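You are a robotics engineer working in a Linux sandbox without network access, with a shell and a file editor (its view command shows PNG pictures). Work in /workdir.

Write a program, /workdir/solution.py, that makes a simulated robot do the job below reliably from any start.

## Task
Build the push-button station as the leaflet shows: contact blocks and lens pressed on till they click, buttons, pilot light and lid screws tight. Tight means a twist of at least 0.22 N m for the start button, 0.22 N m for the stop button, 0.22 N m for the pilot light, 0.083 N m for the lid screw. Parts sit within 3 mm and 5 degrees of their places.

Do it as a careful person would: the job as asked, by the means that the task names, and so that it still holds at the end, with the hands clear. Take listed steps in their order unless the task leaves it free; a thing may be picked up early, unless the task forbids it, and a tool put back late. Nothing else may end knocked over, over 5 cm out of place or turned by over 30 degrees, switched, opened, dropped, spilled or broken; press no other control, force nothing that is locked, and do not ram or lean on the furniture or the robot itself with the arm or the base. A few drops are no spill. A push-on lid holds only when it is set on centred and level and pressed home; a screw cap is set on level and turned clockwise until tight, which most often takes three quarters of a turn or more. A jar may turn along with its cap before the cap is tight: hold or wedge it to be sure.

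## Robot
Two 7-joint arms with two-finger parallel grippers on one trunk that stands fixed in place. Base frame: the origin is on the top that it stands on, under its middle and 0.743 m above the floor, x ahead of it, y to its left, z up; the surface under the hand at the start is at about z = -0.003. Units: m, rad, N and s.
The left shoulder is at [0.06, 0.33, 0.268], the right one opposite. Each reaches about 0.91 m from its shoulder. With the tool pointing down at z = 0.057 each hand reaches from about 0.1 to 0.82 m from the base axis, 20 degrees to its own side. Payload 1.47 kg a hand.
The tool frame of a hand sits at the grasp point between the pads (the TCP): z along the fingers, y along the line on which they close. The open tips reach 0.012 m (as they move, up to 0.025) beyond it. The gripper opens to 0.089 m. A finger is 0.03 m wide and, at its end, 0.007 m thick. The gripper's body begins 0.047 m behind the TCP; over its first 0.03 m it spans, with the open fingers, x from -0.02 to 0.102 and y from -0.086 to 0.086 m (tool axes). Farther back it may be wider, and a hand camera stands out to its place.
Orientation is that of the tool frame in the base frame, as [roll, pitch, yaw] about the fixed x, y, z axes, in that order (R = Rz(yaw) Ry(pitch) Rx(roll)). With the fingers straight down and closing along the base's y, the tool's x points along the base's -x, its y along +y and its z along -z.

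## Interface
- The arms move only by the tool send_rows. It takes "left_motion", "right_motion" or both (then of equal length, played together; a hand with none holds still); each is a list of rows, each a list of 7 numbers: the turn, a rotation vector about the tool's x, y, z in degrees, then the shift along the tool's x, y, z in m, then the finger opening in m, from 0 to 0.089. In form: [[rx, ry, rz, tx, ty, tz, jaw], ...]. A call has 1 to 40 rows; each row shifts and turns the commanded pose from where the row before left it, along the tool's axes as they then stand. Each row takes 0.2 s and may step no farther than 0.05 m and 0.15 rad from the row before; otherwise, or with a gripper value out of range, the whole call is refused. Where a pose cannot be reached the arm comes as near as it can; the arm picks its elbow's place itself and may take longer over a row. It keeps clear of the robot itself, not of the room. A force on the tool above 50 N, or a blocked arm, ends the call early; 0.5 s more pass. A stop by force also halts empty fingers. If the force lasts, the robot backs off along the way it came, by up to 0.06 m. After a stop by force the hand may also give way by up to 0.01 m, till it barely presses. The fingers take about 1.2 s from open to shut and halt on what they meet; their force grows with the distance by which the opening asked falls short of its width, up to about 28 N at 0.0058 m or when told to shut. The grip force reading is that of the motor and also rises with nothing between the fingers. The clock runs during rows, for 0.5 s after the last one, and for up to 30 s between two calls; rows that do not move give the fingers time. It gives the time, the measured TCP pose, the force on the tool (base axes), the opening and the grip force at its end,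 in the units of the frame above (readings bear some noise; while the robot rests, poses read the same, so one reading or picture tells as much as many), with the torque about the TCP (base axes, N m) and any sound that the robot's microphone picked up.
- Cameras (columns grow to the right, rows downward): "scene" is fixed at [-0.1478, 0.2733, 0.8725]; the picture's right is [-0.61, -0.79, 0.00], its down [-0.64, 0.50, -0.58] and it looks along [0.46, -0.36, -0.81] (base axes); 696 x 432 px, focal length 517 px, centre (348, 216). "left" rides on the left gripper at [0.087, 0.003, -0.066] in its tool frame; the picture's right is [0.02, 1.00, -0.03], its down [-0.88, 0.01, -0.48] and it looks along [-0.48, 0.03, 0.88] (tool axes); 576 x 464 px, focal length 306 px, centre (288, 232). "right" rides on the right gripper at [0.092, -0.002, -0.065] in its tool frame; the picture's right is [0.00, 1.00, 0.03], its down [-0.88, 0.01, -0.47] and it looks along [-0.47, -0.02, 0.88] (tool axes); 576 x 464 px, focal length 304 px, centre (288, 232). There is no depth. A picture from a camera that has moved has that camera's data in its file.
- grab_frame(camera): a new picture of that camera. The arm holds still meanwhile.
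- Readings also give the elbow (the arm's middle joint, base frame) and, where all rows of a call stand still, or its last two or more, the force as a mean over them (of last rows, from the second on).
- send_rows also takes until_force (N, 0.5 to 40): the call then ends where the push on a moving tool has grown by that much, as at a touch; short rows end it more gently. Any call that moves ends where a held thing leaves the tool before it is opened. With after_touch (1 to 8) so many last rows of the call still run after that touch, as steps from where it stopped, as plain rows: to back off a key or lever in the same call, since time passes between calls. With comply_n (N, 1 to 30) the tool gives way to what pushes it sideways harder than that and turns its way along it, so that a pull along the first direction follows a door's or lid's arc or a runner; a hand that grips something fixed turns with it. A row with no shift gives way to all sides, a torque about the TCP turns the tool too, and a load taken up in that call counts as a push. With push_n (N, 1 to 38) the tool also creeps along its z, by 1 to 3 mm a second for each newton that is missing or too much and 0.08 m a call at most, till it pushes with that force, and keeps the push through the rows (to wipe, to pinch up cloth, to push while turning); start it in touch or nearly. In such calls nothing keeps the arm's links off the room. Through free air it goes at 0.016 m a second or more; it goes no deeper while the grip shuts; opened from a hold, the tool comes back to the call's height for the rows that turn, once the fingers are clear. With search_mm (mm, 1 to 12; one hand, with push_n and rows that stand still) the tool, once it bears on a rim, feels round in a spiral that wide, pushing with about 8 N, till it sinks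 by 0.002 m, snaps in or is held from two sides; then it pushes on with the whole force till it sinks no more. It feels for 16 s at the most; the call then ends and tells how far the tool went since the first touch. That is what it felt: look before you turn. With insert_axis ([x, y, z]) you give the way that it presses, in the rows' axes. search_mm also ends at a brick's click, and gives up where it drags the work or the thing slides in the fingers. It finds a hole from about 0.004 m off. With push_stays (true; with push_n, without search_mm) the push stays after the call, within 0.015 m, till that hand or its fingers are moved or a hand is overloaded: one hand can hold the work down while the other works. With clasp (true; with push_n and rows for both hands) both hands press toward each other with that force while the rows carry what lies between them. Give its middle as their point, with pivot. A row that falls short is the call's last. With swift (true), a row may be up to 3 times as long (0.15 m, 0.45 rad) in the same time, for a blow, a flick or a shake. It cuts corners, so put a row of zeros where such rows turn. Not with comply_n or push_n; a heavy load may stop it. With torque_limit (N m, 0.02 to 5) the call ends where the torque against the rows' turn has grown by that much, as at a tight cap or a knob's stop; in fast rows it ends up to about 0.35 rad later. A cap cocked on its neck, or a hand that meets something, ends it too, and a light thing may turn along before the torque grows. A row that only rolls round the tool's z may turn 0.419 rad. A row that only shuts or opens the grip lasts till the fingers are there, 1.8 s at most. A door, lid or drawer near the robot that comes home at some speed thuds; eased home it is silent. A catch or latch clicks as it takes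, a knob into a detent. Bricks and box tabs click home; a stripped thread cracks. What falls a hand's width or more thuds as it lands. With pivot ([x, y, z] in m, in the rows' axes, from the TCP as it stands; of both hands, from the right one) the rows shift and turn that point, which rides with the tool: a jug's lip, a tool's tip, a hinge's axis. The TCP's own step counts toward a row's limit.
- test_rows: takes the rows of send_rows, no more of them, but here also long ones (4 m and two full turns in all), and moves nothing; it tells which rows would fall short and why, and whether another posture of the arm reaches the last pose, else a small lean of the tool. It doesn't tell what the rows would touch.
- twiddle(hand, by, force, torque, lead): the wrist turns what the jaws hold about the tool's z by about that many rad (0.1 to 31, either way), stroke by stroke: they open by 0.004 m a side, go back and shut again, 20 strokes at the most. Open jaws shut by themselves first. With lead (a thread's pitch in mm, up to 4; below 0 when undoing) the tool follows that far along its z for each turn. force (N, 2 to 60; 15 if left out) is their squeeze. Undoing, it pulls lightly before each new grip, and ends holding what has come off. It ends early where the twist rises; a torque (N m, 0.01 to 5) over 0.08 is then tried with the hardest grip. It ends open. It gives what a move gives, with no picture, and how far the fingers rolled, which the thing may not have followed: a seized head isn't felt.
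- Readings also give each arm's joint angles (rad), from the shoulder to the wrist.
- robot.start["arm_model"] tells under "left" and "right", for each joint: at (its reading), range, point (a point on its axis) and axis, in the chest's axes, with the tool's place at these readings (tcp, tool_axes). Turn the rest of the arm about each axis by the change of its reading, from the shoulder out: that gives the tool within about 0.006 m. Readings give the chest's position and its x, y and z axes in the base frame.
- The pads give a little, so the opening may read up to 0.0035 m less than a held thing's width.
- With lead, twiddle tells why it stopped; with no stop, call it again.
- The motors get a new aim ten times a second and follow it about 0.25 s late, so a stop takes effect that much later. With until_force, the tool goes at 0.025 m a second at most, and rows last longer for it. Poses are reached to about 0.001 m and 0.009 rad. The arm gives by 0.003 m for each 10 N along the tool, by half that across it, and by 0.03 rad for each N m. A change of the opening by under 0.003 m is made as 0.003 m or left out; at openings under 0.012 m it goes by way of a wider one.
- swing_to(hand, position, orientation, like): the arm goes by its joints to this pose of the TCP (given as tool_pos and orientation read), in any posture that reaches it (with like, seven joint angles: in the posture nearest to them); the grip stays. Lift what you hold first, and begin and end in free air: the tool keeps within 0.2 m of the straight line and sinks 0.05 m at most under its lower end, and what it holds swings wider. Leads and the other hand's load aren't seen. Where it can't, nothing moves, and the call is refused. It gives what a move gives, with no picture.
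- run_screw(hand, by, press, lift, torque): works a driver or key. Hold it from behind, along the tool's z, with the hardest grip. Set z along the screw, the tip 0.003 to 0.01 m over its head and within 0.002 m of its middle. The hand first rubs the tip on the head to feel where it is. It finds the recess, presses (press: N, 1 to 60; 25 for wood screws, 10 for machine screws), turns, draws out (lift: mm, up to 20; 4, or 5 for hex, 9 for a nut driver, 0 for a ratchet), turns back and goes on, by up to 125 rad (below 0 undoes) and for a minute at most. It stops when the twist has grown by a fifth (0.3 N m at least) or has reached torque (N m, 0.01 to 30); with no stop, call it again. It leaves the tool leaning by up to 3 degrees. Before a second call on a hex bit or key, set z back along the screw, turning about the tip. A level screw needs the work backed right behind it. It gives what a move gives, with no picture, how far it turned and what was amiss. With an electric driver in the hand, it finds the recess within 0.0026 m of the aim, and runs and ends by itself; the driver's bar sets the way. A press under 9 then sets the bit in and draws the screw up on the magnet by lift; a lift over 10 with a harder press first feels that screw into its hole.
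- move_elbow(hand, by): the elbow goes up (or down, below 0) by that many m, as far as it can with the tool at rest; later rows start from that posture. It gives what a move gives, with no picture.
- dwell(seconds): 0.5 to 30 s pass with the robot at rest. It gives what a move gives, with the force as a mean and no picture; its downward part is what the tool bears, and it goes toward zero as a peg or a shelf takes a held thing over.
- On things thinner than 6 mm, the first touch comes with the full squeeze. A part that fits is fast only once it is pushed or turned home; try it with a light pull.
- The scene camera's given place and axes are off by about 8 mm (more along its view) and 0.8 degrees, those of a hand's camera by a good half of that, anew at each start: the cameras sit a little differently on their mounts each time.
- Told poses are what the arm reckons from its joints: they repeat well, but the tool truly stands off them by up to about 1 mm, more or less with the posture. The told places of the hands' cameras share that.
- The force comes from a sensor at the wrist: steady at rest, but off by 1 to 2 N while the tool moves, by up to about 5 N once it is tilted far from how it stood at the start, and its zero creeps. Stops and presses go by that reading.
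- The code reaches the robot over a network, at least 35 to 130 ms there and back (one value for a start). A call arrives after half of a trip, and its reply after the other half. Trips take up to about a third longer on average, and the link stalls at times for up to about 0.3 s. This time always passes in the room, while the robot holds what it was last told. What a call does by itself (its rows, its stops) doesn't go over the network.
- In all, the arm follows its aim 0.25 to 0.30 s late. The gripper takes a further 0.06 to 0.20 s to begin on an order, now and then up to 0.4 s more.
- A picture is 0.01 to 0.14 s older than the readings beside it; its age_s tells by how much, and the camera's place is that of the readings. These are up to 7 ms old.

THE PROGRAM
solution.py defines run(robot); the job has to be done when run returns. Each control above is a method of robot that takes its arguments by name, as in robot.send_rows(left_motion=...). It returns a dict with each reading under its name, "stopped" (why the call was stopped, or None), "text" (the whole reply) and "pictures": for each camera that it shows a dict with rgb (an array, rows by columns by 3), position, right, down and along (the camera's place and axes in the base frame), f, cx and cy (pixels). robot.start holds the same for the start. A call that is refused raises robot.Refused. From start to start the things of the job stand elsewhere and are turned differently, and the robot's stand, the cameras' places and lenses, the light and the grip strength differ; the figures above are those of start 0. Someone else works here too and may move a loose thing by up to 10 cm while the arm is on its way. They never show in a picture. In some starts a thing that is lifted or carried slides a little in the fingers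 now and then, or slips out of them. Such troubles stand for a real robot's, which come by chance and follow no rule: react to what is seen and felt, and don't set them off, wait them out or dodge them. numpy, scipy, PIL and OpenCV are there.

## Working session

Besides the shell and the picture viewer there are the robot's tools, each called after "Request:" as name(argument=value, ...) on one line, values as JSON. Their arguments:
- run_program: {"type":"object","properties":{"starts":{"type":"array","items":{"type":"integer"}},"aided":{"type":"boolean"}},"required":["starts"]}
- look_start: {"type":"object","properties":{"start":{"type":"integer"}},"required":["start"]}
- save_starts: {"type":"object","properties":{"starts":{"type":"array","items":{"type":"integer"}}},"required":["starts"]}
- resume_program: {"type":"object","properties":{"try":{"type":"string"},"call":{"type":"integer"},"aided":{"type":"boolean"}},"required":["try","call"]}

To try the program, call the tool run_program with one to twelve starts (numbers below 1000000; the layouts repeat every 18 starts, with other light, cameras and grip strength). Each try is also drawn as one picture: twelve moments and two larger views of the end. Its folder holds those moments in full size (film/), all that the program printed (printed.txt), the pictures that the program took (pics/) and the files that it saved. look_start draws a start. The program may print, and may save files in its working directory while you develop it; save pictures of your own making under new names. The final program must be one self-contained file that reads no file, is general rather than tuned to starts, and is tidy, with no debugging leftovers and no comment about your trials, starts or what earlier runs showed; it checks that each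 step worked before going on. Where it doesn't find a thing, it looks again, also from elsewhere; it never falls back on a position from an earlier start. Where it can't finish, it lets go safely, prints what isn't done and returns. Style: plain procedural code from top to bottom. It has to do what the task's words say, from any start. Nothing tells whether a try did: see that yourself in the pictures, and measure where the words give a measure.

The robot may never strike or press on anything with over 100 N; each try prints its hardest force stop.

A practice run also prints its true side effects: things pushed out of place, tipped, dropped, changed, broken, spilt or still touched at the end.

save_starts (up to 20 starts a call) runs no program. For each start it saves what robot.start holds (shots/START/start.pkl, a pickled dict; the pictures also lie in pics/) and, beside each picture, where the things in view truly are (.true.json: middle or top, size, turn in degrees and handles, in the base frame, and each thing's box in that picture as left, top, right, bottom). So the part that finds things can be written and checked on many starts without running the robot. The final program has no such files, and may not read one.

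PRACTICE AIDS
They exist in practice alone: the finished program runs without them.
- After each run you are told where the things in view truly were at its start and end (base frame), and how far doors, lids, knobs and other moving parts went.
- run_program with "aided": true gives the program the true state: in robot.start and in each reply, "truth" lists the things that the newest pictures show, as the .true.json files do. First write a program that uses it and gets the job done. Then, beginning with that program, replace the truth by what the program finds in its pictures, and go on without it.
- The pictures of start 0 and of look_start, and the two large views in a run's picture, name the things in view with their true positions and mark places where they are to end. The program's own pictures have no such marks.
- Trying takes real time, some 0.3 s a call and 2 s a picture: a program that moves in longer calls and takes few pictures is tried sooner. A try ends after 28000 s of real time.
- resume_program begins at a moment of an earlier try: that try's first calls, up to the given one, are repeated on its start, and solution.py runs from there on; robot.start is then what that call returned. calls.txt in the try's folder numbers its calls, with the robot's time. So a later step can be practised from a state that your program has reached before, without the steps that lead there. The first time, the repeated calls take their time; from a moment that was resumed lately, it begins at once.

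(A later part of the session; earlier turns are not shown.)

```bash
cd /workdir && cat src/p7_task.py | head -420
```

```text
# ---------------------------------------------------------------- seating parts

def over_seat(part, body=None):
    """How far the part stands from its seat, in mm along the base's axes."""
    return to_body(S["base"], (body or part)["t"]) / MM - part["seat"]


def look_at_station(hand, part, goal):
    """Brings the held part to the goal and fits both it and the station afresh."""
    travel(hand, *tool_for(part, goal))
    view = snap(hand)
    fit_in_hand(hand, part, view)
    refit(S["base"], [view])


def lower_in(hand, part, yaw):
    """Sets the held part into its seat as far as a light push takes it; where it catches, it taps around."""
    rim, rest, limit = FITS[family(part["kind"])][:3]
    taps, scatter = {"grommet": (24, (0.2, 0.36)), "screw": (15, 0.5)}.get(family(part["kind"]), (9, 0.5))
    S["avoid"].append((hand, *tool_for(part, seat_pose(part, 0, yaw))))
    lookout = seat_pose(part, max(42, 60 - part["seat"][2]), yaw)
    if part["kind"] == "lid":
        sides = [seat_pose(part, 50, yaw, (0, y)) for y in (-95, 95)]
        poses, cloud = [tool_for(part, side) for side in sides], obstacles(coarse=True)
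        lookout = sides[np.argmin(postures(hand, poses)[1] - [100 * path_clearance(hand, [p], [R], cloud) for p, R in poses])]
    for k in range(taps):
        if k % 3 == 0:
            look_at_station(hand, part, lookout)
            move(hand, *tool_for(part, seat_pose(part, max(rim + 11, 26), yaw)))
        descend(hand, *tool_for(part, seat_pose(part, rest, yaw, spiral(k) * scatter)), (rim - rest + 2.5) * MM, 2.5 * MM)
        if over_seat(part)[2] < limit:
            return S["avoid"].pop()
        rise(hand, max(rim + 3 - over_seat(part)[2], 3) * MM)
    raise RuntimeError(f"the {part['kind']} did not go in")


def ease_off(hand):
    hold_still(hand, 6, push_n=float(max(1.0, 1.5 + S["unloaded"][hand][2])))


def press(hand):
    """Pushes along the fingers, harder and harder, and eases off; tells whether something clicked.
    The arm bends aside under load, so the hard pushes sway against that."""
    for force in (16, 29, 34, 38):
        if "snap" not in S["heard"]:
            aside = unit((reading(hand, "force") - S["unloaded"][hand]) * [1, 1, 0]) @ tool(hand)[1] * 0.5 * MM
            send(hand, [[0, 0, 0, *(k * aside), S["jaw"][hand]] for k in ([1] * 8 + [-1] * 8 if force > 30 else [0] * 5)], push_n=force)
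    ease_off(hand)
    return "snap" in S["heard"]


def grips_from_above(height, width, azimuths):
    """Grips along a part's axis, with the fingertips at this height on it."""
    return [{"p": EZ * (height + pad_tip(width) + MM), "R": pointing_down(azimuth), "width": width, "cost": 0}
            for azimuth in azimuths]


def reach_over(hand, part, grip, jaw):
    """Takes the empty hand over its grip on a seated part and fits the station afresh; gives the picture."""
    p, R = grip_pose(part, grip)
    travel(hand, p + 0.06 * EZ, R)
    set_jaw(hand, jaw)
    view = snap(hand)
    refit(S["base"], [view])
    p, R = grip_pose(part, grip)
    move(hand, p + 0.04 * EZ, R, until_force=7)
    return view


def press_home(part):
    """Presses a seated block or lens with the fingertips till it clicks."""
    height, width, step = (15, 0.0, 30) if part["kind"] == "lens" else (33, 0.014, 180)
    choices = grips_from_above((height + 4) * MM * S["scale"], width, range(0, 360, step))
    cost, hand, grip, _ = carries([part], [part], choices, obstacles([part]))[0]
    need(np.isfinite(cost), f"the {part['kind']} is out of reach")
    S["heard"] = ""
    reach_over(hand, part, grip, width)
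    descend(hand, *grip_pose(part, grip), beyond=8 * MM)
    clicked = press(hand)
    sunk = grip_pose(part, grip)[0][2] - tool(hand)[0][2]
    rise(hand, 0.05)
    need(clicked or sunk > 3 * MM, f"the {part['kind']} did not click")
    part["fast"] = True


def in_seat(part, body):
    """Whether the body stands as the part does in its seat."""
    limit, _, symmetry = FITS[family(part["kind"])][2:]
    off, R = over_seat(part, body), S["base"]["R"].T @ body["R"]
    askew = 0 if is_round(part["kind"]) else abs((heading(R[:, 0]) + symmetry / 2) % symmetry - symmetry / 2)
    return norm(off[:2]) < 2.5 and off[2] < limit + 0.5 and max(askew, angle_between(R[:, 2], EZ)) < 5


def sits_well(part, views):
    """Whether the views show the part in its seat."""
    others, fits = in_sight_of(part), []
    for body in (seat_pose(part, over) for over in {0, min(FITS[family(part["kind"])][1], 4)}):
        body["t"] += best_shift(body, views, lattice([EX, EY], [2 * MM] * 2, 0.5 * MM), 1.5, others)[0]
        fits.append(refine(body, views, (2 * MM, 2 * MM, MM, 0.02, 0.02, 0.03), others))
    fit = max(fits, key=lambda fit: judge(fit, views, others))
    return judge(fit, views, others) > 0.22 and in_seat(part, fit)


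def confirm_seat(hand, part):
    """Looks at the seated part from where the hand is and, in doubt, from all round."""
    part.update(seat_pose(part), seated=True)
    base, lid = S["base"], part["kind"] == "lid"
    station = {**base, "kind": "box", "shape": S["shapes"]["box"]} if lid else base
    for distance in (0.2, 0.26) if lid else (0, 0.16, 0.22):
        views = close_ups(hand, middle(part), distance) if distance else [snap(hand)]
        fit = settled(station, views, [] if lid else in_sight_of(base))
        if convincing(fit):
            base.update(t=fit["t"], R=turn(EZ, heading(fit["R"][:, 0])))
            follow_base()
            if sits_well(part, views):
                return base.update(kind=station["kind"], shape=station["shape"])
    refit(base, views)
    lose(part, "does not sit in its place")


def install(part):
    """Fetches the part and puts it into its seat."""
    look_for(part)
    kind = family(part["kind"])
    floor, symmetry = FITS[kind][3:]
    if "fast" in part and in_seat(part, part):
        return part.update(seat_pose(part), seated=True)
    hand, yaw = fetch(part, [{**seat_pose(part, 8 * (kind == "screw"), yaw), "yaw": yaw} for yaw in range(0, 360, symmetry)], floor)
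    S["heard"] = ""
    lower_in(hand, part, yaw)
    part["fast"] = press(hand) if kind in ("block", "lens") else kind not in ("button", "screw")
    let_go(hand, part, 2.5 * MM)
    if kind == "button":
        part.update(seat_pose(part), seated=True)
        roll(hand, np.degrees(-wrist_roll(hand)) - 150)
        turn_button(hand, 300, 1)
        loosen(hand, 3 * MM)
    rise(hand, 0.06)
    confirm_seat(hand, part)


# ---------------------------------------------------------------- holding the station

def awkwardness(places, axis, tall):
    """How badly a station on these places, with its length along the axis, suits two hands.
    The one that has no screwdriver will hold it from its end, and that wrist needs room from its own shoulder."""
    crowding = sum(np.maximum(0.15 - tall[cell_of(places + end * axis)], 0) for end in (0.09, -0.09))
    for handle, end in itertools.product(S["handles"][:1], (0.3, -0.3)):
        wrist = places + end * axis - shoulder(other_hand(nearest_hand(handle)))
        crowding = crowding + 0.8 * np.maximum(0.23 - norm(wrist[..., :2]), 0)
    return norm((places - 0.3 * EX)[..., :2] / [0.1, 0.08]) ** 2 + 5 * axis[0] ** 2 + 100 * crowding


def place_station():
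    """Moves the station between the arms if that gives the hands clearly more room. With its lid on, it is slid."""
    base, places, closed = S["base"], lattice([EX, EY], [0.16, 0.2], 0.01) + 0.32 * EX, S["base"]["kind"] == "box"
    clear = np.ones(MAP_SIZE[::-1], np.uint8)
    clear[cell_of(S["fixtures"][S["fixtures"][:, 2] > S["table"] + 0.065])] = 0
    tall, room = cv2.distanceTransform(clear, cv2.DIST_L2, 5) * CELL, free_room(base)
    outline = np.vstack([lattice([EX, EY], [0.1, 0.03], 0.0099), lattice([EX, EY], [0.015, 0.043], 0.014)]) * S["scale"]
    now, goals = awkwardness(base["t"], base["R"][:, 0], tall), []
    for yaw in range(-90, 91, 10) if closed else range(0, 360, 10):
        R = turn(EZ, yaw + heading(base["R"][:, 0]))
        cost = awkwardness(places, R[:, 0], tall)
        for share in np.linspace(1, 0.1, 10 if closed else 1):
            swept = base["t"] + share * (places[:, None] - base["t"]) + outline @ (turn(EZ, share * yaw) @ base["R"]).T
            cost[room[cell_of(swept)].min(1) < 0.004 + 0.014 * share] = np.inf
        if cost.min() < 0.7 * now - (0.5 if closed else 1):
            goals.append({**resting("base", R, places[cost.argmin()]), "cost": cost.min()})
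    if goals and closed:
        slide_station(goals)
    elif goals:
        carry_out(base, carries([base], goals, grips("base", [floor_under(base)]), obstacles([base]))[0])


def slide_station(goals):
    """Draws the station over the table, by one of its ends, to the easiest of the goals."""
    base, cloud = S["base"], obstacles([S["base"]])
    choices = [grip for hand in HANDS for grip in braces(hand, cloud, ((-12, 13), (-22, 15)))]
    cost, hand, grip, goal = carries([base], goals, choices, cloud)[0]
    need(np.isfinite(cost) and is_clear(hand, grip_pose(base, grip), grip_pose(goal, grip), cloud), "the station cannot be slid")
    take_hold(hand, {**grip, "hand": hand})
    p, R = grip_pose(goal, grip)
    move(hand, vec(*p[:2], aim(hand)[0][2]), R, step=5 * MM, until_force=8)
    p, R = tool(hand)
    base["R"] = turn(EZ, heading(R @ grip["R"][0]))
    base["t"] = vec(*(p - base["R"] @ grip["p"])[:2], base["t"][2])
    follow_base()
    release()
    refit(base, [snap(hand)])


def arm_cloud(hand, q, jaw):
    """Points on the gripper and the forearm in this posture."""
    p, R = (value[0] for value in forward(hand, q[None])[:2])
    halves = np.vstack([np.stack(np.meshgrid(*[np.linspace(a, b, int((b - a) / 0.015) + 2) for a, b in ends.T]), -1).reshape(-1, 3)
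                        for ends in gripper_boxes(jaw)])
    balls = spine(hand, q)[:6, None] + 0.06 * unit(lattice(np.eye(3), [2] * 3, 1))
    return np.vstack([np.vstack([halves, halves * [1, -1, 1]]) @ R.T + p, balls.reshape(-1, 3)])


def braces(hand, cloud, stances=((-12, 32), (-25, 32), (-35, 37), (-45, 44), (-53, 51), (68, 40), (73, 42), (78, 45))):
    """The ways in which this hand can hold the station by one of its ends, at these leans and heights of the fingertips."""
    width, found = 58.2 * MM * S["scale"], []
    for end in (-1, 1):
        for lean, height in stances:
            R = pointing_down(90 + 90 * end * np.sign(lean), lean)
            grip = {"p": vec(86 * end, 0, height) * MM * S["scale"] - R[:, 2] * pad_tip(width), "R": R, "width": width + 0.014}
            cost = grip_costs(hand, [grip], [S["base"]], cloud)[0, 0] + abs(abs(lean) - 25) / 60
            if np.isfinite(cost):
                pose = grip_pose(S["base"], grip)
                q = postures(hand, [pose])[0][0]
                kept = bool(S["brace"]) and S["brace"]["hand"] == hand and np.allclose(S["brace"]["p"], grip["p"])
                found.append({**grip, "hand": hand, "pose": pose, "cost": cost - 2 * kept, "kept": kept,
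                              "cloud": arm_cloud(hand, q, width), "spine": spine(hand, q)[:13]})
    return found


def brace(jobs, bodies=()):
    """Holds the station, clear of the bodies, for one of the jobs: a hand and the pose from which it turns.
    Gives the job's number."""
    cloud, plans = obstacles([S["base"]], held=False), []
    around = np.vstack([cloud] + [to_world(body, body["shape"]["cloud"]) for body in bodies])
    options = {hand: braces(other_hand(hand), around) for hand in {hand for hand, _ in jobs}}
    for number, (hand, (p, R)) in enumerate(jobs):
        poses = [(p, R @ turn(EZ, angle)) for angle in (0, 45, 90)]
        qs, costs = lifting_postures(hand, poses)
        if np.isfinite(costs).all() and np.ptp(qs, axis=0).max() < 2 and min(clearance(p, R, 0.045, cloud) for p, R in poses) > 5 * MM:
            spines = [spine(hand, q) for q in qs]
            for option in options[hand]:
                room = min(min(clearance(p, R, 0.045, option["cloud"]), arm_clearance(points, option["cloud"]),
                               self_clearance(hand, points, option["spine"])) for points, (p, R) in zip(spines, poses))
                crossed = (option["pose"][0] - p) @ unit(shoulder(hand) - shoulder(option["hand"])) > 0.03
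                plans += [(costs.max() + option["cost"] + 0.045 / room + 2 * crossed, number, option)] if room > 4 * MM else []
    need(plans, "the station cannot be held")
    _, number, option = min(plans, key=lambda plan: plan[0])
    if not option["kept"]:
        take_hold(option["hand"], option)
    return number


def take_hold(hand, grip):
    release()
    p, R = grip_pose(S["base"], grip)
    S["avoid"].append((hand, p, R))
    travel(hand, p + 0.06 * EZ, R)
    set_jaw(hand, grip["width"] + 4 * MM)
    refit(S["base"], [snap(hand)])
    S["brace"], S["resting"][hand] = grip, grip["spine"]
    need(not move(hand, *grip_pose(S["base"], grip), step=0.01, until_force=8)["stopped"], "the holding hand met something")
    need(abs(set_jaw(hand, 0) - 57 * MM * S["scale"]) < 4 * MM, "the holding hand missed the station")
    S["avoid"].pop()


def release():
    """Lets go of the station and clears the holding hand away."""
    if S["brace"]:
        hand = S["brace"]["hand"]
        park(other_hand(hand))
        work_with(hand)
        S["brace"] = None
        loosen(hand, 8 * MM)
        rise(hand, 0.06)


# ---------------------------------------------------------------- tightening

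def wrist_roll(hand):
    """The last joint's angle, counted the way that tightens."""
    arm = S["arm"][hand]
    return reading(hand, "joint angles")[6] * np.sign(arm["axis"][6] @ arm["R"][:, 2])


def roll(hand, degrees, step=23.0, rest=0, **options):
    count = int(abs(degrees) // step) + 1
    p, R = aim(hand)
    S["aim"][hand] = p, R @ turn(EZ, degrees)
    jaw = S["jaw"][hand]
    return send(hand, [[0, 0, degrees / count, 0, 0, 0, jaw]] * count + [[0] * 6 + [jaw]] * rest, **options)


def turn_button(hand, span, strokes, torque=0.08):
    """Turns the button between the fingers, with a light push, till it resists with the torque; keeps hold."""
    place, start = tool(hand)[0], wrist_roll(hand)
    for stroke in range(strokes):
        if stroke:
            loosen(hand, 3 * MM)
            roll(hand, np.degrees(start - wrist_roll(hand)))
        set_jaw(hand, 0)
        move(hand, place - 3 * MM * EZ)
        stopped = roll(hand, span, 12, torque_limit=torque)["stopped"]
        place[2] = tool(hand)[0][2]
        move(hand, place)
        if stopped:
            break


def wring(hand, torque, span):
    """Turns on in small steps till the twist reaches the torque; gives the greatest twist felt."""
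    twist = greatest = 0.0
    while greatest < torque and span > 0:
        step = 2.5 if twist > 0.6 * torque else 4.0
        roll(hand, step, rest=3)
        twist = reading(hand, "wrist_torque")[2] - S["untwisted"]
        greatest, span = max(greatest, twist), span - step
    return greatest


def plate_skew(plate, view):
    """By how many degrees a seated plate is turned about its collar."""
    others = in_sight_of(plate)
    fits = [refine(seat_pose(plate, 0, yaw), [view], (MM, MM, MM, 0.02, 0.02, 0.1), others, reaches=(4, 3, 2, 2, 1))
            for yaw in range(-18, 19, 6)]
    fit = max(fits, key=lambda fit: judge(fit, [view], others))
    return heading(fit["R"][:, 0] @ S["base"]["R"]) * (judge(fit, [view], others) > 0.27)


def square_plate(plate, skew):
    """Nudges a plate that has ridden up on a rib back between the ribs, by its front end."""
    release()
    width = 37 * MM * S["scale"]
    choices = [{**grip, "p": grip["p"] - 0.034 * EY} for grip in grips_from_above(2 * MM, width, (90, 270))]
    cost, hand, grip, _ = carries([plate], [plate], choices, obstacles([S["base"]]))[0]
    need(np.isfinite(cost), f"the {plate['kind']} is out of reach")
    reach_over(hand, plate, grip, width + 0.012)
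    aside = np.sign(skew) * max(0.55 * abs(skew) - 4.5, 0.1 * abs(skew))
    descend(hand, *grip_pose(seat_pose(plate, 0, 0, (aside, 0)), grip), beyond=0, force=2.5)
    set_jaw(hand, width)
    move(hand, *grip_pose(plate, grip))
    loosen(hand, 2 * MM)
    rise(hand, 0.06)


def tighten_button(part):
    """Turns a button tight while the other hand holds the station. Its plate has to lie square before and after."""
    if S["in a row"] % 4 == 2:
        place_station()
    width, _, foot = grip_faces(part["kind"], EZ)[0][1:4]
    width, hands = width * MM * S["scale"], [hand for hand in HANDS for _ in range(12)]
    choices = grips_from_above(max(foot - 1, 19) * MM * S["scale"], width, range(0, 360, 30)) * 2
    number = brace([(hand, grip_pose(part, grip)) for hand, grip in zip(hands, choices)])
    hand = hands[number]
    plate = next(other for other in placed() if family(other["kind"]) == "plate" and other["seat"][0] == part["seat"][0])
    skew = plate_skew(plate, reach_over(hand, part, choices[number], width + 9 * MM))
    askew = abs(skew) > min(3.3 + 0.3 * part.get("setbacks", 0), 4.9)
    if askew and not part.get("run down"):
        square_plate(plate, skew)
        raise RuntimeError(f"the {plate['kind']} lay askew")
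    need(not descend(hand, *grip_pose(part, choices[number]), beyond=0), f"the fingers did not get to the {part['kind']}")
    start, part["run down"] = wrist_roll(hand), not askew
    if askew:
        roll(hand, 85)
        turn_button(hand, -85, 10, 1.0)
        raise RuntimeError(f"the {plate['kind']} was clamped askew")
    need(abs(set_jaw(hand, 0) + MM - width) < 3 * MM, f"the fingers missed the {part['kind']}")
    turn_button(hand, 85, 20)
    for _ in range(3):
        loosen(hand, 3 * MM)
        roll(hand, np.degrees(start - wrist_roll(hand)))
        set_jaw(hand, 0)
        twist = wring(hand, 0.31, 80)
        roll(hand, -np.degrees(0.06 * twist))
        if twist > 0.26:
            break
    loosen(hand, 3 * MM)
    rise(hand, 0.06)
    need(twist > 0.26, f"the {part['kind']} did not get tight")
    view = snap(hand)
    refit(S["base"], [view])
    need(abs(plate_skew(plate, view)) < 4.9, f"the {plate['kind']} turned along")
    part["fast"] = True


def spot_driver(places):
    """Looks for the screwdriver in its stand at these places, and notes the floor of its hole; tells whether it is there."""
    for place in places[:2]:
        foot = vec(*place[:2], S["table"])
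        views = close_ups(nearest_hand(foot), foot + 0.15 * EZ, 0.22, (-28, -14, 0))
        stand = [{"shape": join([box(-18, 18, -18, 18, -9, 70)]), "R": np.eye(3), "t": foot}]
        upright = {**S["driver"], "R": np.eye(3), "t": foot + 7 * MM * EZ}
        upright["t"] += best_shift(upright, views, lattice([EX, EY], [0.021] * 2, 3 * MM), 4, stand)[0]
        fits = [refine({**upright, "R": turn(EZ, yaw)}, views, LOOSE, stand, reaches=(16, 12, 8, 6, 4, 3, 2, 2))
                for yaw in range(0, 180, 45)]
        fit = max(fits, key=lambda fit: judge(fit, views, stand))
        if judge(fit, views, stand) > 0.33:
            lean = fit["R"][:, 2] * [0.068, 0.068, 0]
            S["stand"] = fit["t"] + unit(lean) * max(norm(lean) - 3 * MM, 0)
            S["handles"] = [S["stand"]]
            S["driver"].update(t=fit["t"], R=fit["R"])
            map_fixtures()
            return True
    return False


def find_driver():
    """Makes sure that the screwdriver stands in its stand, and where."""
    driver = S["driver"]
    if spot_driver(S["handles"]):
        return
    if "from" in driver:
        look_for(driver)
        stow_driver(*fetch(driver, [{"t": S["stand"], "R": turn(EZ, yaw), "yaw": yaw} for yaw in range(0, 360, 20)], 90))
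    else:
        S["handles"] = handle_places(sweep(0.04))
    need(spot_driver(S["handles"]), "the screwdriver was not found")


def over_stand(hand, goal, pose):
    """The tool's pose once it has drawn the screwdriver out of the stand; it leans if the arm is too short."""
    level = np.cross(goal["t"] - shoulder(hand), EZ)
    tip = goal["t"] + goal["R"][:, 2] * 0.082 * S["scale"]
    poses = [(tip + turn(level, lean) @ (pose[0] - goal["t"]), turn(level, lean) @ pose[1]) for lean in range(14)]
    return poses[np.argmin(postures(hand, poses)[1] + [0.15 * lean + 5 * (lean > 7) for lean in range(14)])]


def take_driver(hand):
    """Draws the screwdriver out of its stand, held from behind."""
    driver = S["driver"]
```

```bash
cd /workdir && cat src/p2_parts.py
```

```text
# ---------------------------------------------------------------- the kit at scale 1
# Each part stands upright on its origin; +y is the back of the station.

def base_shape():
    pieces = [box(-100, 100, -29, 29, 0.5, 3.6, "black"), box(-100, 100, -29, -26.1, 3.6, 24, "black"),
              box(-100, 100, 26.1, 29, 3.6, 24, "black")]
    for k in (-1, 1):
        ends = (k * 100, k * 97.1)
        pieces += [box(*ends, -26.1, -18.2, 3.6, 24, "black"), box(*ends, 0.2, 26.1, 3.6, 24, "black"),
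                   box(*ends, -18.2, 0.2, 3.6, 8, "black"), box(k * 84, k * 96, 13, 25, 3.6, 55, "black"),
                   ring(2, vec(k * 90, 19, 55)), box(k * 77.2, k * 87.1, -25.35, -23.2, 3.6, 28, "black")]
        pieces += [lathe([(1.4, 3.6), (1.4, 11)], "black", 26 * i - 65, 4 + k * 11) for i in range(6)]
    return join(pieces)


def lid_shape(foot=0.0, below=()):
    top = foot + 33.9
    pieces = [box(-100, 100, -29.1, 29.1, foot, top, "yellow", 2), *below] + [ring(2.5, vec(x, 19, top)) for x in (-90, 90)]
    for x in (-52, 0, 52):
        pieces += [lathe([(12.9, top), (12.9, top + 2.5)], "yellow", x, 4), ring(10.9, vec(x, 4, top + 2.5))]
    holes = [(vec(x, 4, top + 2.5), 11.5, "any") for x in (-52, 0, 52)]
    return join(pieces, holes + [(vec(x, -29, foot + 17), 12, "any") for x in range(-50, 51, 10)])


def block_shape(colour):
    pieces = [box(-5.7, 5.7, -17.9, 17.9, 0, 33, colour), box(-2.8, 2.8, -2.8, 2.8, 33, 37, "black")]
    spots = []
    for k in (-1, 1):
        pieces += [ring(2, vec(0, k * 11, 0), -EZ), ring(3.2, vec(0, k * 11.6, 33))]
        spots += [(vec(0, k * 11, 0), 3, "any"), (vec(0, k * 11.6, 33), 4.5, "any"), (vec(0, k * 19.5, 25), 6, "any")]
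    return join(pieces, spots)


def grommet_shape(colour):
    return join([box(k * 2.05, k * 6.85, -11.75, 11.75, 0, 17.3, colour, 0.4) for k in (1, -1)]
                + [box(-2.05, 2.05, -8.7, 8.7, 1, 17)])


def plate_shape(colour):
    bars = [box(*sides, 0, 4)[0][0] for sides in ((-18, -12, -12, 12), (12, 18, -12, 12), (-18, 18, 12, 16.8), (-18, 18, -31.2, -12))]
    return join([(bars, *box(-18, 18, -31.2, 16.8, 0, 4, colour)[1:]), ring(13.1, 4 * EZ)],
                [(4 * EZ, 14, "any"), (4 * EZ, 9, "table")] + [(vec(x, -24, 4), 5.5, "any") for x in range(-12, 13, 4)])


def button_shape(collar, *head):
    return join([lathe([(10.4, 0), (10.4, 13.9)], "black"), lathe([(15.4, 13.9), (15.4, 25.2)], collar), *head])


def driver_shape():
    handle = [([(7.2, 99.8), (12.5, 106.5), (12.7, 110.6), (12.3, 126)], "red"),
              ([(12.3, 126), (15.6, 143.4), (16.3, 161.8), (16.3, 187.4)], "black"),
              ([(16.3, 187.4), (16, 196.6), (12.7, 201.7), (7.2, 204), (0.5, 205)], "red")]
    return join([lathe([(0.6, 0), (3, 6), (3, 99.8)])] + [lathe(*piece, square=0.04, oval=0.03) for piece in handle])


def kit_shapes():
    shapes = {"base": base_shape(), "lid": lid_shape(), "driver": driver_shape(),
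              "box": lid_shape(24.1, [box(-100, 100, -29, 29, 0.5, 24, "black")]),
              "start button": button_shape("metal", lathe([(11.9, 25.2), (11.9, 30.1), (9.5, 31.8)], "green")),
              "pilot button": button_shape("black", lathe([(8, 25.2), (8, 32), (7.5, 33)], "white")),
              "stop button": button_shape("metal", lathe([(12, 25.2), (12, 31.8)], "black"),
                                          lathe([(19, 31.8), (19, 40.8), (13.6, 45.1), (1, 47.6)], "red")),
              "lens": join([lathe([(12, 0), (12, 11), (9.1, 13.2), (1, 15)], "amber")]),
              "screw": join([lathe([(1.5, 0), (2.2, 1), (2.2, 14)], "metal"),
                             lathe([(4.6, 14), (4.6, 16.6), (3, 17.6)], "metal")])}
    shapes.update({f"{colour} block": block_shape(colour) for colour in ("green", "red", "white", "blue")})
    shapes.update({f"{colour} plate": plate_shape(colour) for colour in ("green", "red", "white")})
    shapes.update({f"{colour} grommet": grommet_shape(colour) for colour in ("black", "white")})
    return shapes


def grip_faces(kind, up):
    """Where the pads may bear: the closing axis, the width, and the face's half length, foot and top."""
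    flats = {"base": [(EY, 58, 30, 2, 24)], "lid": [(EY, 58.2, 30, 2, 32)],
             "block": [(EX, 11.4, 17.9, 0, 33), (EY, 35.8, 5.7, 0, 33)],
             "grommet": [(EX, 14, 11, 1, 17), (EY, 23.8, 6, 1, 17)], "plate": [(EX, 36, 20, 0, 4), (EY, 48, 17, 0, 4)]}
    rounds = {"stop button": (38, 2, 31.8, 40.8), "button": (30.8, 2, 13.9, 25.2), "lens": (24, 2, 0, 11),
              "screw": (9.3, 1.5, 14, 16.6), "driver": (32.5, 4, 146, 190)}
    if family(kind) in flats:
        return flats[family(kind)]
    axes = [turn(EZ, k)[:, 0] for k in range(0, 180, 15)] if abs(up[2]) > 0.9 else [unit(np.cross(EZ, up))]
    return [(axis, *(rounds.get(kind) or rounds[family(kind)])) for axis in axes]


def is_round(kind):
    return family(kind) in ("button", "lens", "screw", "driver")


def resting_ways(kind):
    """The turns from upright in which a part can lie on the table, the likeliest first."""
    flat, side, over = turn(EY, 90), turn(EX, 90), turn(EY, 180)
    ways = {"block": [flat, np.eye(3), side], "screw": [turn(EY, 80)], "stop button": [turn(EY, 80), np.eye(3), over],
            "button": [np.eye(3), flat, over], "grommet": [np.eye(3), flat, side], "lens": [np.eye(3), flat, over],
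            "plate": [np.eye(3), side, side.T, flat, over], "driver": [flat]}
    return ways.get(kind) or ways.get(family(kind), [np.eye(3)])


def family(kind):
    return kind.split()[-1]


def resting(kind, R, place):
    """A body of this kind with these axes that lies on the table with its middle over the place."""
    body = {"kind": kind, "shape": S["shapes"][kind], "R": R, "t": np.zeros(3)}
    foot = 0 if R[2, 2] > 0.999 else to_world(body, body["shape"]["cloud"])[:, 2].min()
    body["t"] = vec(*(place[:2] - middle(body)[:2]), S["table"] - foot)
    return body
```

```bash
cd /workdir && sed -n 420,640p src/p7_task.py
```

```text
    driver = S["driver"]
    work_with(hand)
    choices = grips_from_above(0.141 * S["scale"], 30.3 * MM * S["scale"], range(0, 360, 90))
    poses, cloud = [grip_pose(driver, grip) for grip in choices], obstacles([driver])
    costs = postures(hand, poses)[1] + [k % 2 if clearance(*pose, 0.06, cloud) > 5 * MM else np.inf for k, pose in enumerate(poses)]
    need(np.isfinite(costs.min()), "the screwdriver is out of reach")
    over = over_stand(hand, driver, poses[costs.argmin()])
    travel(hand, *over)
    set_jaw(hand, 0.06)
    move(hand, *poses[costs.argmin()], step=4 * MM, until_force=5)
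    need(norm(tool(hand)[0] - poses[costs.argmin()][0]) < 5 * MM, "the fingers did not get to the screwdriver")
    grasp(hand, driver, choices[costs.argmin()])
    need(not move(hand, *over, step=0.012)["stopped"], "the screwdriver did not come free")


def carry_driver(hand, p, R):
    """Takes the screwdriver to well above this pose of the tool, and sees how it sits in the fingers."""
    travel(hand, *raised(hand, (p, R), postures(hand, [(p, R)])[0][0], p[2] + 0.04))
    fit_in_hand(hand, S["driver"], snap(hand))


def stow_driver(hand, yaw):
    """Sets the held screwdriver upright into its stand, tapping ever farther round till it finds the hole."""
    driver = S["driver"]
    for k in range(30):
        spot = {"t": S["stand"] + vec(*spiral(driver.get("taps", 0) % 120), 0) * 1.3 * MM, "R": turn(EZ, yaw)}
        if k % 6 == 0:
            carry_driver(hand, *over_stand(hand, spot, tool_for(driver, spot)))
        p, R = tool_for(driver, spot)
        over = over_stand(hand, spot, (p, R))
        move(hand, *over)
        move(hand, p - 3 * MM * EZ, R, step=4 * MM, until_force=6)
        if norm(tool(hand)[0] - p) < 0.02:
            let_go(hand, driver, 0.012)
            driver.update(t=None, taps=0)
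            return move(hand, *over, step=0.015)
        move(hand, *over, step=0.012)
        driver["taps"] = driver.get("taps", 0) + 1
    raise RuntimeError("the screwdriver did not go into its stand")


def brace_for(hand, screw):
    """Holds the station so that this hand can work the screwdriver on the screw; gives the tool's azimuth for that."""
    driver, azimuths = S["driver"], range(0, 360, 20)
    driver["seat"] = screw["seat"] + 19.6 * EZ
    standing = seat_pose(driver)
    return azimuths[brace([(hand, (to_world(standing, 0.165 * EZ), pointing_down(azimuth))) for azimuth in azimuths], [standing])]


def tap(hand, yaw, aside):
    """Lifts the screwdriver's tip and sets it down so far beside the screw's axis; gives where it came to rest."""
    p, R = tool_for(S["driver"], seat_pose(S["driver"], 5.5, yaw, aside))
    rise(hand, p[2] - aim(hand)[0][2])
    move(hand, p, R)
    move(hand, p - 0.013 * EZ, R, step=0.8 * MM, until_force=2.5)
    return over_seat(S["driver"])


def find_recess(hand, yaw):
    """Looks at the screw and taps about on its head till the tip sinks in; gives where it rests."""
    look_at_station(hand, S["driver"], seat_pose(S["driver"], 20, yaw))
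    top, misses = tap(hand, yaw, (0, -2.7))[2], 0
    while misses < 18:
        tip = tap(hand, yaw, 0.9 * spiral(misses))
        top, misses = max(top, tip[2]), (misses + 1) * (tip[2] < top + 0.7)
        if 1.3 < top - tip[2] < 3.45:
            return tip
    raise RuntimeError("the screwdriver did not find a screw's recess")


def quarter_turns(hand, yaw, tip):
    """Turns the screw a few times, as long as the tip falls back into the recess; tells whether it got tight."""
    for _ in range(7):
        rise(hand, -4 * MM)
        if move(hand, *tool_for(S["driver"], seat_pose(S["driver"], tip[2] - 4, yaw - 90, tip[:2])), torque_limit=0.06)["stopped"]:
            rise(hand, -6 * MM)
            twist = wring(hand, 0.135, 36)
            roll(hand, -3)
            if twist > 0.115 and over_seat(S["driver"])[2] < -1:
                return True
        depth, tip = over_seat(S["driver"])[2], tap(hand, yaw, tip[:2])
        if not -0.8 < tip[2] - depth < 1.5:
            break
    return False


def drive(hand, screw):
    """Runs a screw in till it is tight, while the other hand holds the station."""
    driver = S["driver"]
    yaw = brace_for(hand, screw) - heading(tool_for(driver, S["base"])[1][:, 0])
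    carry_driver(hand, *tool_for(driver, seat_pose(driver, 20, yaw)))
    need(norm(driver["in hand"][0]) < 0.141 * S["scale"] + 0.04, "the screwdriver slid in the fingers")
    screw["fast"] = any(quarter_turns(hand, yaw, find_recess(hand, yaw)) for _ in range(9))
    rise(hand, 0.03)
    need(screw["fast"], "a screw did not get tight")


def tighten_screws(screws):
    """Fetches the screwdriver, drives the far screw and then the near one, and puts it back."""
    find_driver()
    if S["in a row"] % 4 == 2:
        place_station()
    hand = nearest_hand(S["driver"]["t"])
    screws = sorted((screw for screw in screws if not screw["fast"]), key=lambda screw: -norm(screw["t"] - shoulder(hand)))
    if screws:
        brace_for(hand, screws[0])
        take_driver(hand)
        for screw in screws:
            drive(hand, screw)
        stow_driver(hand, heading(S["driver"]["from"]["R"][:, 0]))
        release()
        find_driver()


# ---------------------------------------------------------------- the job

def back_off():
    """After a setback: puts back what the working hand holds and takes both hands into free air."""
    hand = S["working"]
    held = [part for part in S["parts"] if "held" in part]
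    if not S["brace"] or S["brace"]["hand"] != hand:
        if not held and S["jaw"][hand] == 0:
            loosen(hand)
        move(hand, tool(hand)[0] + 0.05 * EZ * (tool(hand)[0][2] < 0.3), step=0.01)
    for part in held:
        if part is S["driver"] and part["from"]["R"][2, 2] > 0.9:
            stow_driver(hand, heading(part["from"]["R"][:, 0]))
        else:
            put_back(hand, part)
    release()


def lay_down():
    """Lowers what a hand still holds till it touches, and lets go."""
    for part in S["parts"]:
        if "held" in part:
            hand = part.pop("held")
            move(hand, vec(*tool(hand)[0][:2], S["table"]), step=5 * MM, until_force=4)
            loosen(hand)
            rise(hand, 0.1)


def find_station():
    """Looks for the base together with all that is seated on it."""
    base, former = S["base"], dict(S["base"])
    S["shapes"][base["kind"]], base["t"] = whole_shape(base), None
    try:
        look_near(base, base["hint"])
        look_for(base)
    finally:
        base["shape"] = S["shapes"][base["kind"]] = former["shape"]
        base["t"] = former["t"] if base["t"] is None else base["t"]
    del base["hint"]
    follow_base()


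def attempt(action, *arguments):
    """Tries the action; after a setback it says why, backs off and gives False."""
    try:
        if S["shaken"]:
            back_off()
        S["shaken"] = False
        if "hint" in S["base"]:
            find_station()
        for part in S["parts"]:
            if "hint" in part:
                look_near(part, part.pop("hint"))
        action(*arguments)
    except (RuntimeError, S["robot"].Refused) as setback:
        print("Setback:", setback)
        S["shaken"] = True
    S["in a row"] = (S["in a row"] + 1) * S["shaken"]
    return not S["shaken"]


def see_to(action, parts, state):
    """Works through the parts till each has reached the state."""
    for _ in range(5):
        for part in parts:
            for _ in range(2):
                if not part.get(state) and not attempt(action, part):
                    part["setbacks"] = part.get("setbacks", 0) + 1
                    need(S["in a row"] < 14, "nothing works any more")
    need(all(part.get(state) for part in parts), "a step failed again and again")


def build():
    survey()
    for parts in S["steps"]:
        kind = family(parts[0]["kind"])
        if kind in ("block", "grommet", "lid"):
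            attempt(place_station) or attempt(place_station)
        see_to(install, parts, "seated")
        if kind == "screw":
            need(any(attempt(tighten_screws, parts) for _ in range(8)), "the screwdriver's work failed again and again")
        else:
            see_to(tighten_button if kind == "button" else press_home, parts, "fast")
        release()


def run(robot):
    begin(robot)
    try:
        build()
    except (RuntimeError, robot.Refused) as reason:
        print("Stopped:", reason)
    if not any(attempt(park, S["working"]) for _ in range(3)):
        lay_down()
    undone = [part["kind"] for part in S["parts"][1:-1] if not (part.get("seated") and part["fast"])]
    print("Not done: " + ", ".join(undone) if undone else "The station is built.")
```

```bash
cd /workdir && export OMP_NUM_THREADS=1 OPENBLAS_NUM_THREADS=1; cat ll.sh; cat dev/u4.py; python3 dev/u4.py 054_start107; W=150 ./ll.sh 054_start107 "skew|SETBACK|etback" 0 3000
```

```text
#!/bin/bash
# ll.sh run pattern from to [grep -v pattern]
n=$(grep -n "$2" /workdir/runs/$1/log.txt | head -1 | cut -d: -f1); sed -n "$((n+$3)),$((n+$4))p" /workdir/runs/$1/log.txt | sed -E 's/ T \[[^]]*\]//; s/, /,/g; s/ q \[[^]]*\]//; s/send_rows/sr/; s/\{.position[^}]*\}//; s/ [0-9.]+\/[0-9]+ / /; s/\{\} //; s/.until_force.: /uf/; s/stopped in row ([0-9]+) \([a-z ]*\):/@\1/' | grep -v "${5:-NOTHING}" | cut -c1-${W:-150}
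exec(open('/workdir/dev/off.py').read())
import sys
# plate yaw/height relative to lid over time
for k in sys.argv[1:]:
    run=k; last={}; out={}
    for n in snaps(run):
        f='/workdir/runs/%s/t%04d.pkl'%(run,n)
        if not os.path.exists(f): continue
        T=pickle.load(open(f,'rb')); lid=[t for t in T if 'box lid' in t['name']]
        if not lid: continue
        lid=lid[0]
        for t in T:
            if 'plate' in t['name'] and norm((np.array(t['centre'])-lid['centre'])[:2])<0.07 and 0.01<t['centre'][2]-lid['centre'][2]<0.03:
                d=(np.array(t['centre'])-lid['centre'])@turn(EZ,lid['yaw'])*1000
                c=(int((t['yaw']-lid['yaw']+180)%360-180),t['tilt'],int(round(d[2])))
                nm=t['name'][0]
                if nm not in last or abs(c[0]-last[nm][0])>1 or abs(c[1]-last[nm][1])>1: out.setdefault(nm,[]).append((n,*c)); last[nm]=c
    print(run,out)
054_start107 {'g': [(599, 0, 0, 18)], 'r': [(618, 0, 0, 18), (697, -1, 6, 21), (925, 0, 1, 20), (991, -2, 1, 20), (1099, -39, 2, 19)], 'w': [(642, 0, 0, 18), (768, 2, 0, 18)]}sed: -e expression #1, char 7: invalid usage of line address 0
```

```bash
cd /workdir && grep -n "^#\|etback" runs/054_start107/log.txt | awk -F: '$1>900' | grep -n -i "skew\|etback\|install\|tighten\|button" | cut -c1-200 | head -60; cat runs/054_start107/printed.txt | tail
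```

```text
1:1266:!! Setback: the stop button did not go in
2:1435:!! Setback: the stop button did not get tight
3:1509:!! Setback: the screw lies otherwise than it seemed to
[310] Setback: the red block is not between the fingers
[519] Setback: the white grommet is not as it was
[947] Setback: the stop button did not go in
[1089] Setback: the stop button did not get tight
[1149] Setback: the screw lies otherwise than it seemed to
[1526] The station is built.
```

```bash
cd /workdir && cat dev/off.py | head -120; cat dev/hooks_task.py; cat dev/full.py
```

```text
import pickle,glob,os,sys,time
for f in ('p1_geom','p2_parts','p3_vision','p4_motion','p5_survey','p6_handle','p7_task'):
    exec(compile(open('/workdir/src/%s.py'%f).read(),f,'exec'))
class Rb: pass
def load_run(d,start=None):
    r=Rb(); r.start=pickle.load(open(start or d+'/start.pkl','rb')); begin(r)
    vs=[]
    for f in sorted(glob.glob(d+'/v*.pkl')):
        v=make_view(*pickle.load(open(f,'rb'))); v['name']=f[-8:-4]
        t=f[:-9]+'t'+f[-8:]
        if os.path.exists(t): v['truth']=pickle.load(open(t,'rb'))
        vs.append(v)
    return vs
RUNS={0:'/workdir/runs/007_start0',**{k:'/workdir/runs/009_start%d'%k for k in (1,2,3,4,5,6,7,11,12,13,14,17)}}
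def sheet(ims,name,W=1400):
    rows=[[]]
    for im in ims:
        im=im[:,:W]
        if im.ndim==2: im=np.dstack([im]*3)
        if sum(i.shape[1] for i in rows[-1])+im.shape[1]>W: rows.append([])
        rows[-1].append(im)
    out=[]
    for r in rows:
        H=max(i.shape[0] for i in r); r=np.hstack([cv2.copyMakeBorder(i,0,H-i.shape[0],0,0,0) for i in r]); out.append(cv2.copyMakeBorder(r,0,0,0,W-r.shape[1],0))
    cv2.imwrite('/workdir/v/'+name+'.png',np.vstack(out)[:,:,::-1])
def load_ck(path):
    d=pickle.load(open(path,'rb')); d.pop('N'); S.update(d); S['shapes']=kit_shapes()
    for p in S['parts']: p['shape']=S['shapes'][p['kind']]
def mm(v): return np.round(np.asarray(v)*1000,1).tolist()
def getv(d,n): return make_view(*pickle.load(open('%s/v%04d.pkl'%(d,n),'rb')))
def overlay(v,bodies,zoom=1,centre=None,half=None,others=(),gamma=0.7):
    im=(255*(v['rgb']/255.)**gamma).astype(np.uint8)
    x0=y0=0
    if centre is not None:
        c=project(v,np.array(centre)); x0,y0=int(np.clip(c[0]-half,0,576-2*half)),int(np.clip(c[1]-half,0,464-2*half)); im=im[y0:y0+2*half,x0:x0+2*half]
    im=cv2.resize(im,None,fx=zoom,fy=zoom,interpolation=cv2.INTER_CUBIC)
    for b in bodies:
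        _,px,_=edge_samples(b,v,[o for o in others if o is not b])
        for u in (px-[x0,y0]+0.5)*zoom-0.5:
            u=np.round(u).astype(int)
            if 0<=u[0]<im.shape[1] and 0<=u[1]<im.shape[0]: im[u[1],u[0]]=(0,255,255)
    return im
def rdir(k): return '/workdir/runs/%s_start%d'%('034' if 1<=k<=9 else '035',k)
NAMES={'button box base':'base','button box lid':'lid','cable grommet':'black grommet','blanking grommet':'white grommet','pilot light':'pilot button','amber lens':'lens','lid screw':'screw','red screwdriver':'driver'}
def truths(k):
    out={}
    for f in sorted(glob.glob(rdir(k)+'/t*.pkl')):
        for t in pickle.load(open(f,'rb')):
            t['kind']=NAMES.get(t['name'],t['name'].replace('contact ','').replace('legend ','')); out[(t['name'],round(t['centre'][0],2),round(t['centre'][1],2))]=t
    return list(out.values())
def load(k,ck='survey'):
    d=rdir(k); load_ck(d+'/ck_%s.pkl'%ck); N=pickle.load(open(d+'/ck_survey.pkl','rb'))['N']
    ns=sorted(int(f[-8:-4]) for f in glob.glob(d+'/v*.pkl')); vs=[]
    for n in ns: v=getv(d,n); v['n']=n; vs.append(v)
    return [v for v in vs if v['n']<=N],[v for v in vs if v['n']>N]

def load_new(k):
    """old survey checkpoint -> new structure"""
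    S.clear(); r=Rb(); r.Refused=KeyError; r.start=pickle.load(open(rdir(k)+'/start.pkl','rb')); begin(r); P=S['parts']; sh=S['shapes']
    vs,cl=load(k); old=S['parts']; S['parts']=P; S['shapes']=sh
    for p in P:
        for o in old:
            if o['kind']==p['kind'] and not o.get('used') and o['t'] is not None: o['used']=1; p.update(t=o['t'],R=o['R'],mark=o['mark']); break
    return vs,cl
_s=open('/workdir/dev/hooks_log.py').read(); _N=[0]
exec(_s[_s.index('class _P'):_s.index('def mm(')])
def log(*a): pass
def ck(run,n): restore(None,'/workdir/runs/%s/ck_%s.gz'%(run,n))
def gv(run,n): return getv('/workdir/runs/'+run,n)
def plan_pic(vs=None,z=1):
    """top view: orthophoto, fixture heights, parts"""
    im=np.zeros(MAP_SIZE[::-1]+(3,),np.float32); w=np.full(MAP_SIZE[::-1],1e-9)
    for v in vs or []:
        k=(on_map(v,beside_fingers(v),S['table'])>0)*(norm((cell_points()-v['c'])[...,:2])+0.03)**-8
        im+=np.dstack([on_map(v,v['rgb'][...,c],S['table']) for c in range(3)])*k[...,None]; w+=k
    im=np.uint8(255*(im/w[...,None]/255)**.7); F=S['fixtures']; F=F[np.argsort(F[:,2])]
    im[cell_of(F)]=cv2.applyColorMap(np.uint8(np.clip((F[:,2]-S['table'])/0.1,0,1)*255)[:,None],cv2.COLORMAP_JET)[:,0,::-1]
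    f=footprints(placed()); im[f>cv2.erode(f,disc(1))]=255
    return cv2.resize(np.ascontiguousarray(im[110:690,60:440].transpose(1,0,2)[::-1,::-1]),None,fx=z,fy=z)
def snaps(run): return sorted(int(f[-8:-4]) for f in glob.glob('/workdir/runs/%s/v*.pkl'%run))
def cks(run): return sorted(int(f.split('ck_')[1][:-3]) for f in glob.glob('/workdir/runs/%s/ck_*.gz'%run))
def ck_at(run,n): ck(run,max(k for k in cks(run) if k<=n))
def track(run,name,a=0,b=99999):
    last=None
    for n in snaps(run):
        f='/workdir/runs/%s/t%04d.pkl'%(run,n)
        if a<=n<=b and os.path.exists(f):
            c=[(mm(t['centre']),t['yaw'],t['tilt']) for t in pickle.load(open(f,'rb')) if name in t['name']]
            if c and c!=last: print(n,name,*c); last=c
def part_of(kind,i=0): return [p for p in S['parts'] if p['kind']==kind][i]
def true_body(run,n,kind,near=None):
    T=pickle.load(open('/workdir/runs/%s/t%04d.pkl'%(run,n),'rb'))
    T=[t for t in T if NAMES.get(t['name'],t['name'].replace('contact ','').replace('legend ',''))==kind]
    t=min(T,key=lambda t:0 if near is None else norm(t['centre']-near))
    b={'kind':kind,'shape':S['shapes'][kind],'R':turn(EZ,t['yaw']),'t':np.zeros(3)}; b['t']=t['centre']-middle(b); return b
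def layout(k):
    restore(None,'/workdir/dev/st/ck_%d.gz'%k); S['resting']={side: spine(side, postures(side, [park_pose(side)])[0][0]) for side in HANDS}
    T=truths(k)
    for p in S['parts']:
        if (k,p['kind']) in ((1,'white grommet'),(8,'black grommet'),(0,'pilot button')):
            t=[t for t in T if t['kind']==p['kind']][0]; p.update(resting(p['kind'],turn(EZ,t['yaw']),np.array(t['centre'])))
    if k==4: part_of('screw',1).update(resting('screw',turn(EZ,-90)@resting_ways('screw')[0],vec(.272,-.254,0)))
    S['in vain']={kind: [] for kind in S['shapes']}; map_fixtures()

def _wrap(name,before=None,after=None):
    f=globals()[name]
    def g(*a,**k):
        st=before(*a,**k) if before else None; t=time.process_time()
        r=f(*a,**k)
        if after: after(r,st,time.process_time()-t,*a,**k)
        return r
    g.__name__=name; globals()[name]=g
def _deg(R): return np.degrees(rotvec(R)).round(1).tolist()
_print=print
def print(*a): _print('[%d]'%_N[0],*a); log('!!',*a)
_wrap('convincing',after=lambda r,st,t,fit: r or note('UNCONVINCING',fit['kind'],round(fit['mark'],2)))
_wrap('refit',lambda p,v:dict(p),lambda r,st,t,p,v:note('refit',p['kind'],mm(p['t']-st['t']),_deg(p['R']@st['R'].T)[2],round(p['mark'],2)))
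_wrap('fit_in_hand',lambda h,p,v:dict(p),lambda r,st,t,h,p,v:note('inhand',p['kind'],mm((middle(p)-middle(st))@tool(h)[1]),_deg(p['in hand'][1]@st['in hand'][1].T),round(judge(p,[v]),2)))
_wrap('next_carry',after=lambda r,st,t,p,*a:note('plancpu %.1f'%t))
_wrap('take',lambda p,pl,*a:note('take',p['kind'],round(pl[0],2),*([pl[1],mm(middle(p)),'grip',mm(pl[2]['p']),'w',mm(pl[2]['width']),'lean',round(angle_between(grip_pose(p,pl[2])[1][:,2],-EZ)),round(angle_between(grip_pose(pl[3],pl[2])[1][:,2],-EZ)),'to',pl[3].get('yaw',mm(pl[3]['t']))] if pl[1] else [])))
_wrap('over_seat',after=lambda r,st,t,p,b=None:note('over',p['kind'],r.round(1).tolist(),'seen' if b else ''))
def _sw(r,st,t,p,v): note('sits',p['kind'],bool(r),len(v),round(judge(refine(seat_pose(p,0 if p['kind']!='screw' else 4),v,(2*MM,2*MM,MM,.02,.02,.03),in_sight_of(p)),v,in_sight_of(p)),2))
_wrap('sits_well',after=_sw)
_wrap('inspect',after=lambda r,st,t,k,pl,*a:r and note('inspect',k,mm(pl),round(r['mark'],2),*([mm(middle(r)),r['R'][2].round(2).tolist()] if 't' in r else []),'cpu %.1f'%t))
_wrap('brace',after=lambda r,st,t,j,*a:note('brace',S['brace']['hand'],mm(S['brace']['p']),round(S['brace']['cost'],2),r,'cpu %.1f'%t))
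_wrap('wring',after=lambda r,st,t,*a:note('wring',round(r,3)))
_wrap('survey',after=lambda *a:(show_parts(),pickle.dump(S['robot'].start,open('start.pkl','wb'))))
def _att(action,*a):
    if action.__name__!='calibrate': checkpoint(str(_N[0]))
    log('==',action.__name__,a[0]['kind'] if a and isinstance(a[0],dict) else '','cpu %.0f'%time.process_time())
_wrap('attempt',_att)

def _guard(f):
    def g(robot):
        try: f(robot)
        except Exception:
            import traceback; log(traceback.format_exc()); _print('CRASH')
    return g
run=_guard(run)
class _Abort(Exception): pass
_LIM={'set':6,'time':4500}; _SB=[0]
def _chk(*a):
    if time.time()-_T0>_LIM['time']: raise _Abort('time')
    if _SB[0]>=_LIM['set']: raise _Abort('setbacks')
def _cnt(r,*a): _SB[0]+=(not r)
_wrap('attempt',_chk,_cnt); _wrap('snap',lambda *a: time.time()-_T0>_LIM['time']+200 and _chk())
def _tb(r,st,t,h,p):
    note('TRUE',[(x['name'][:12],mm(x['centre']),x['yaw'],x['tilt']) for x in _TR if 'box base' in x['name'] or norm(np.array(x['centre'])-middle(p))<0.008])
_wrap('confirm_seat',after=_tb)
def _sk(r,st,t,p,v):
    y=[(x['yaw']-b['yaw']+180)%360-180 for x in _TR for b in _TR if p['kind'].split()[0]+' legend' in x['name'] and 'box lid' in b['name']]
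    note('skew',p['kind'],round(float(r),1),'true',y)
_wrap('plate_skew',after=_sk)
_LIM.update(set=16,time=8000)
```

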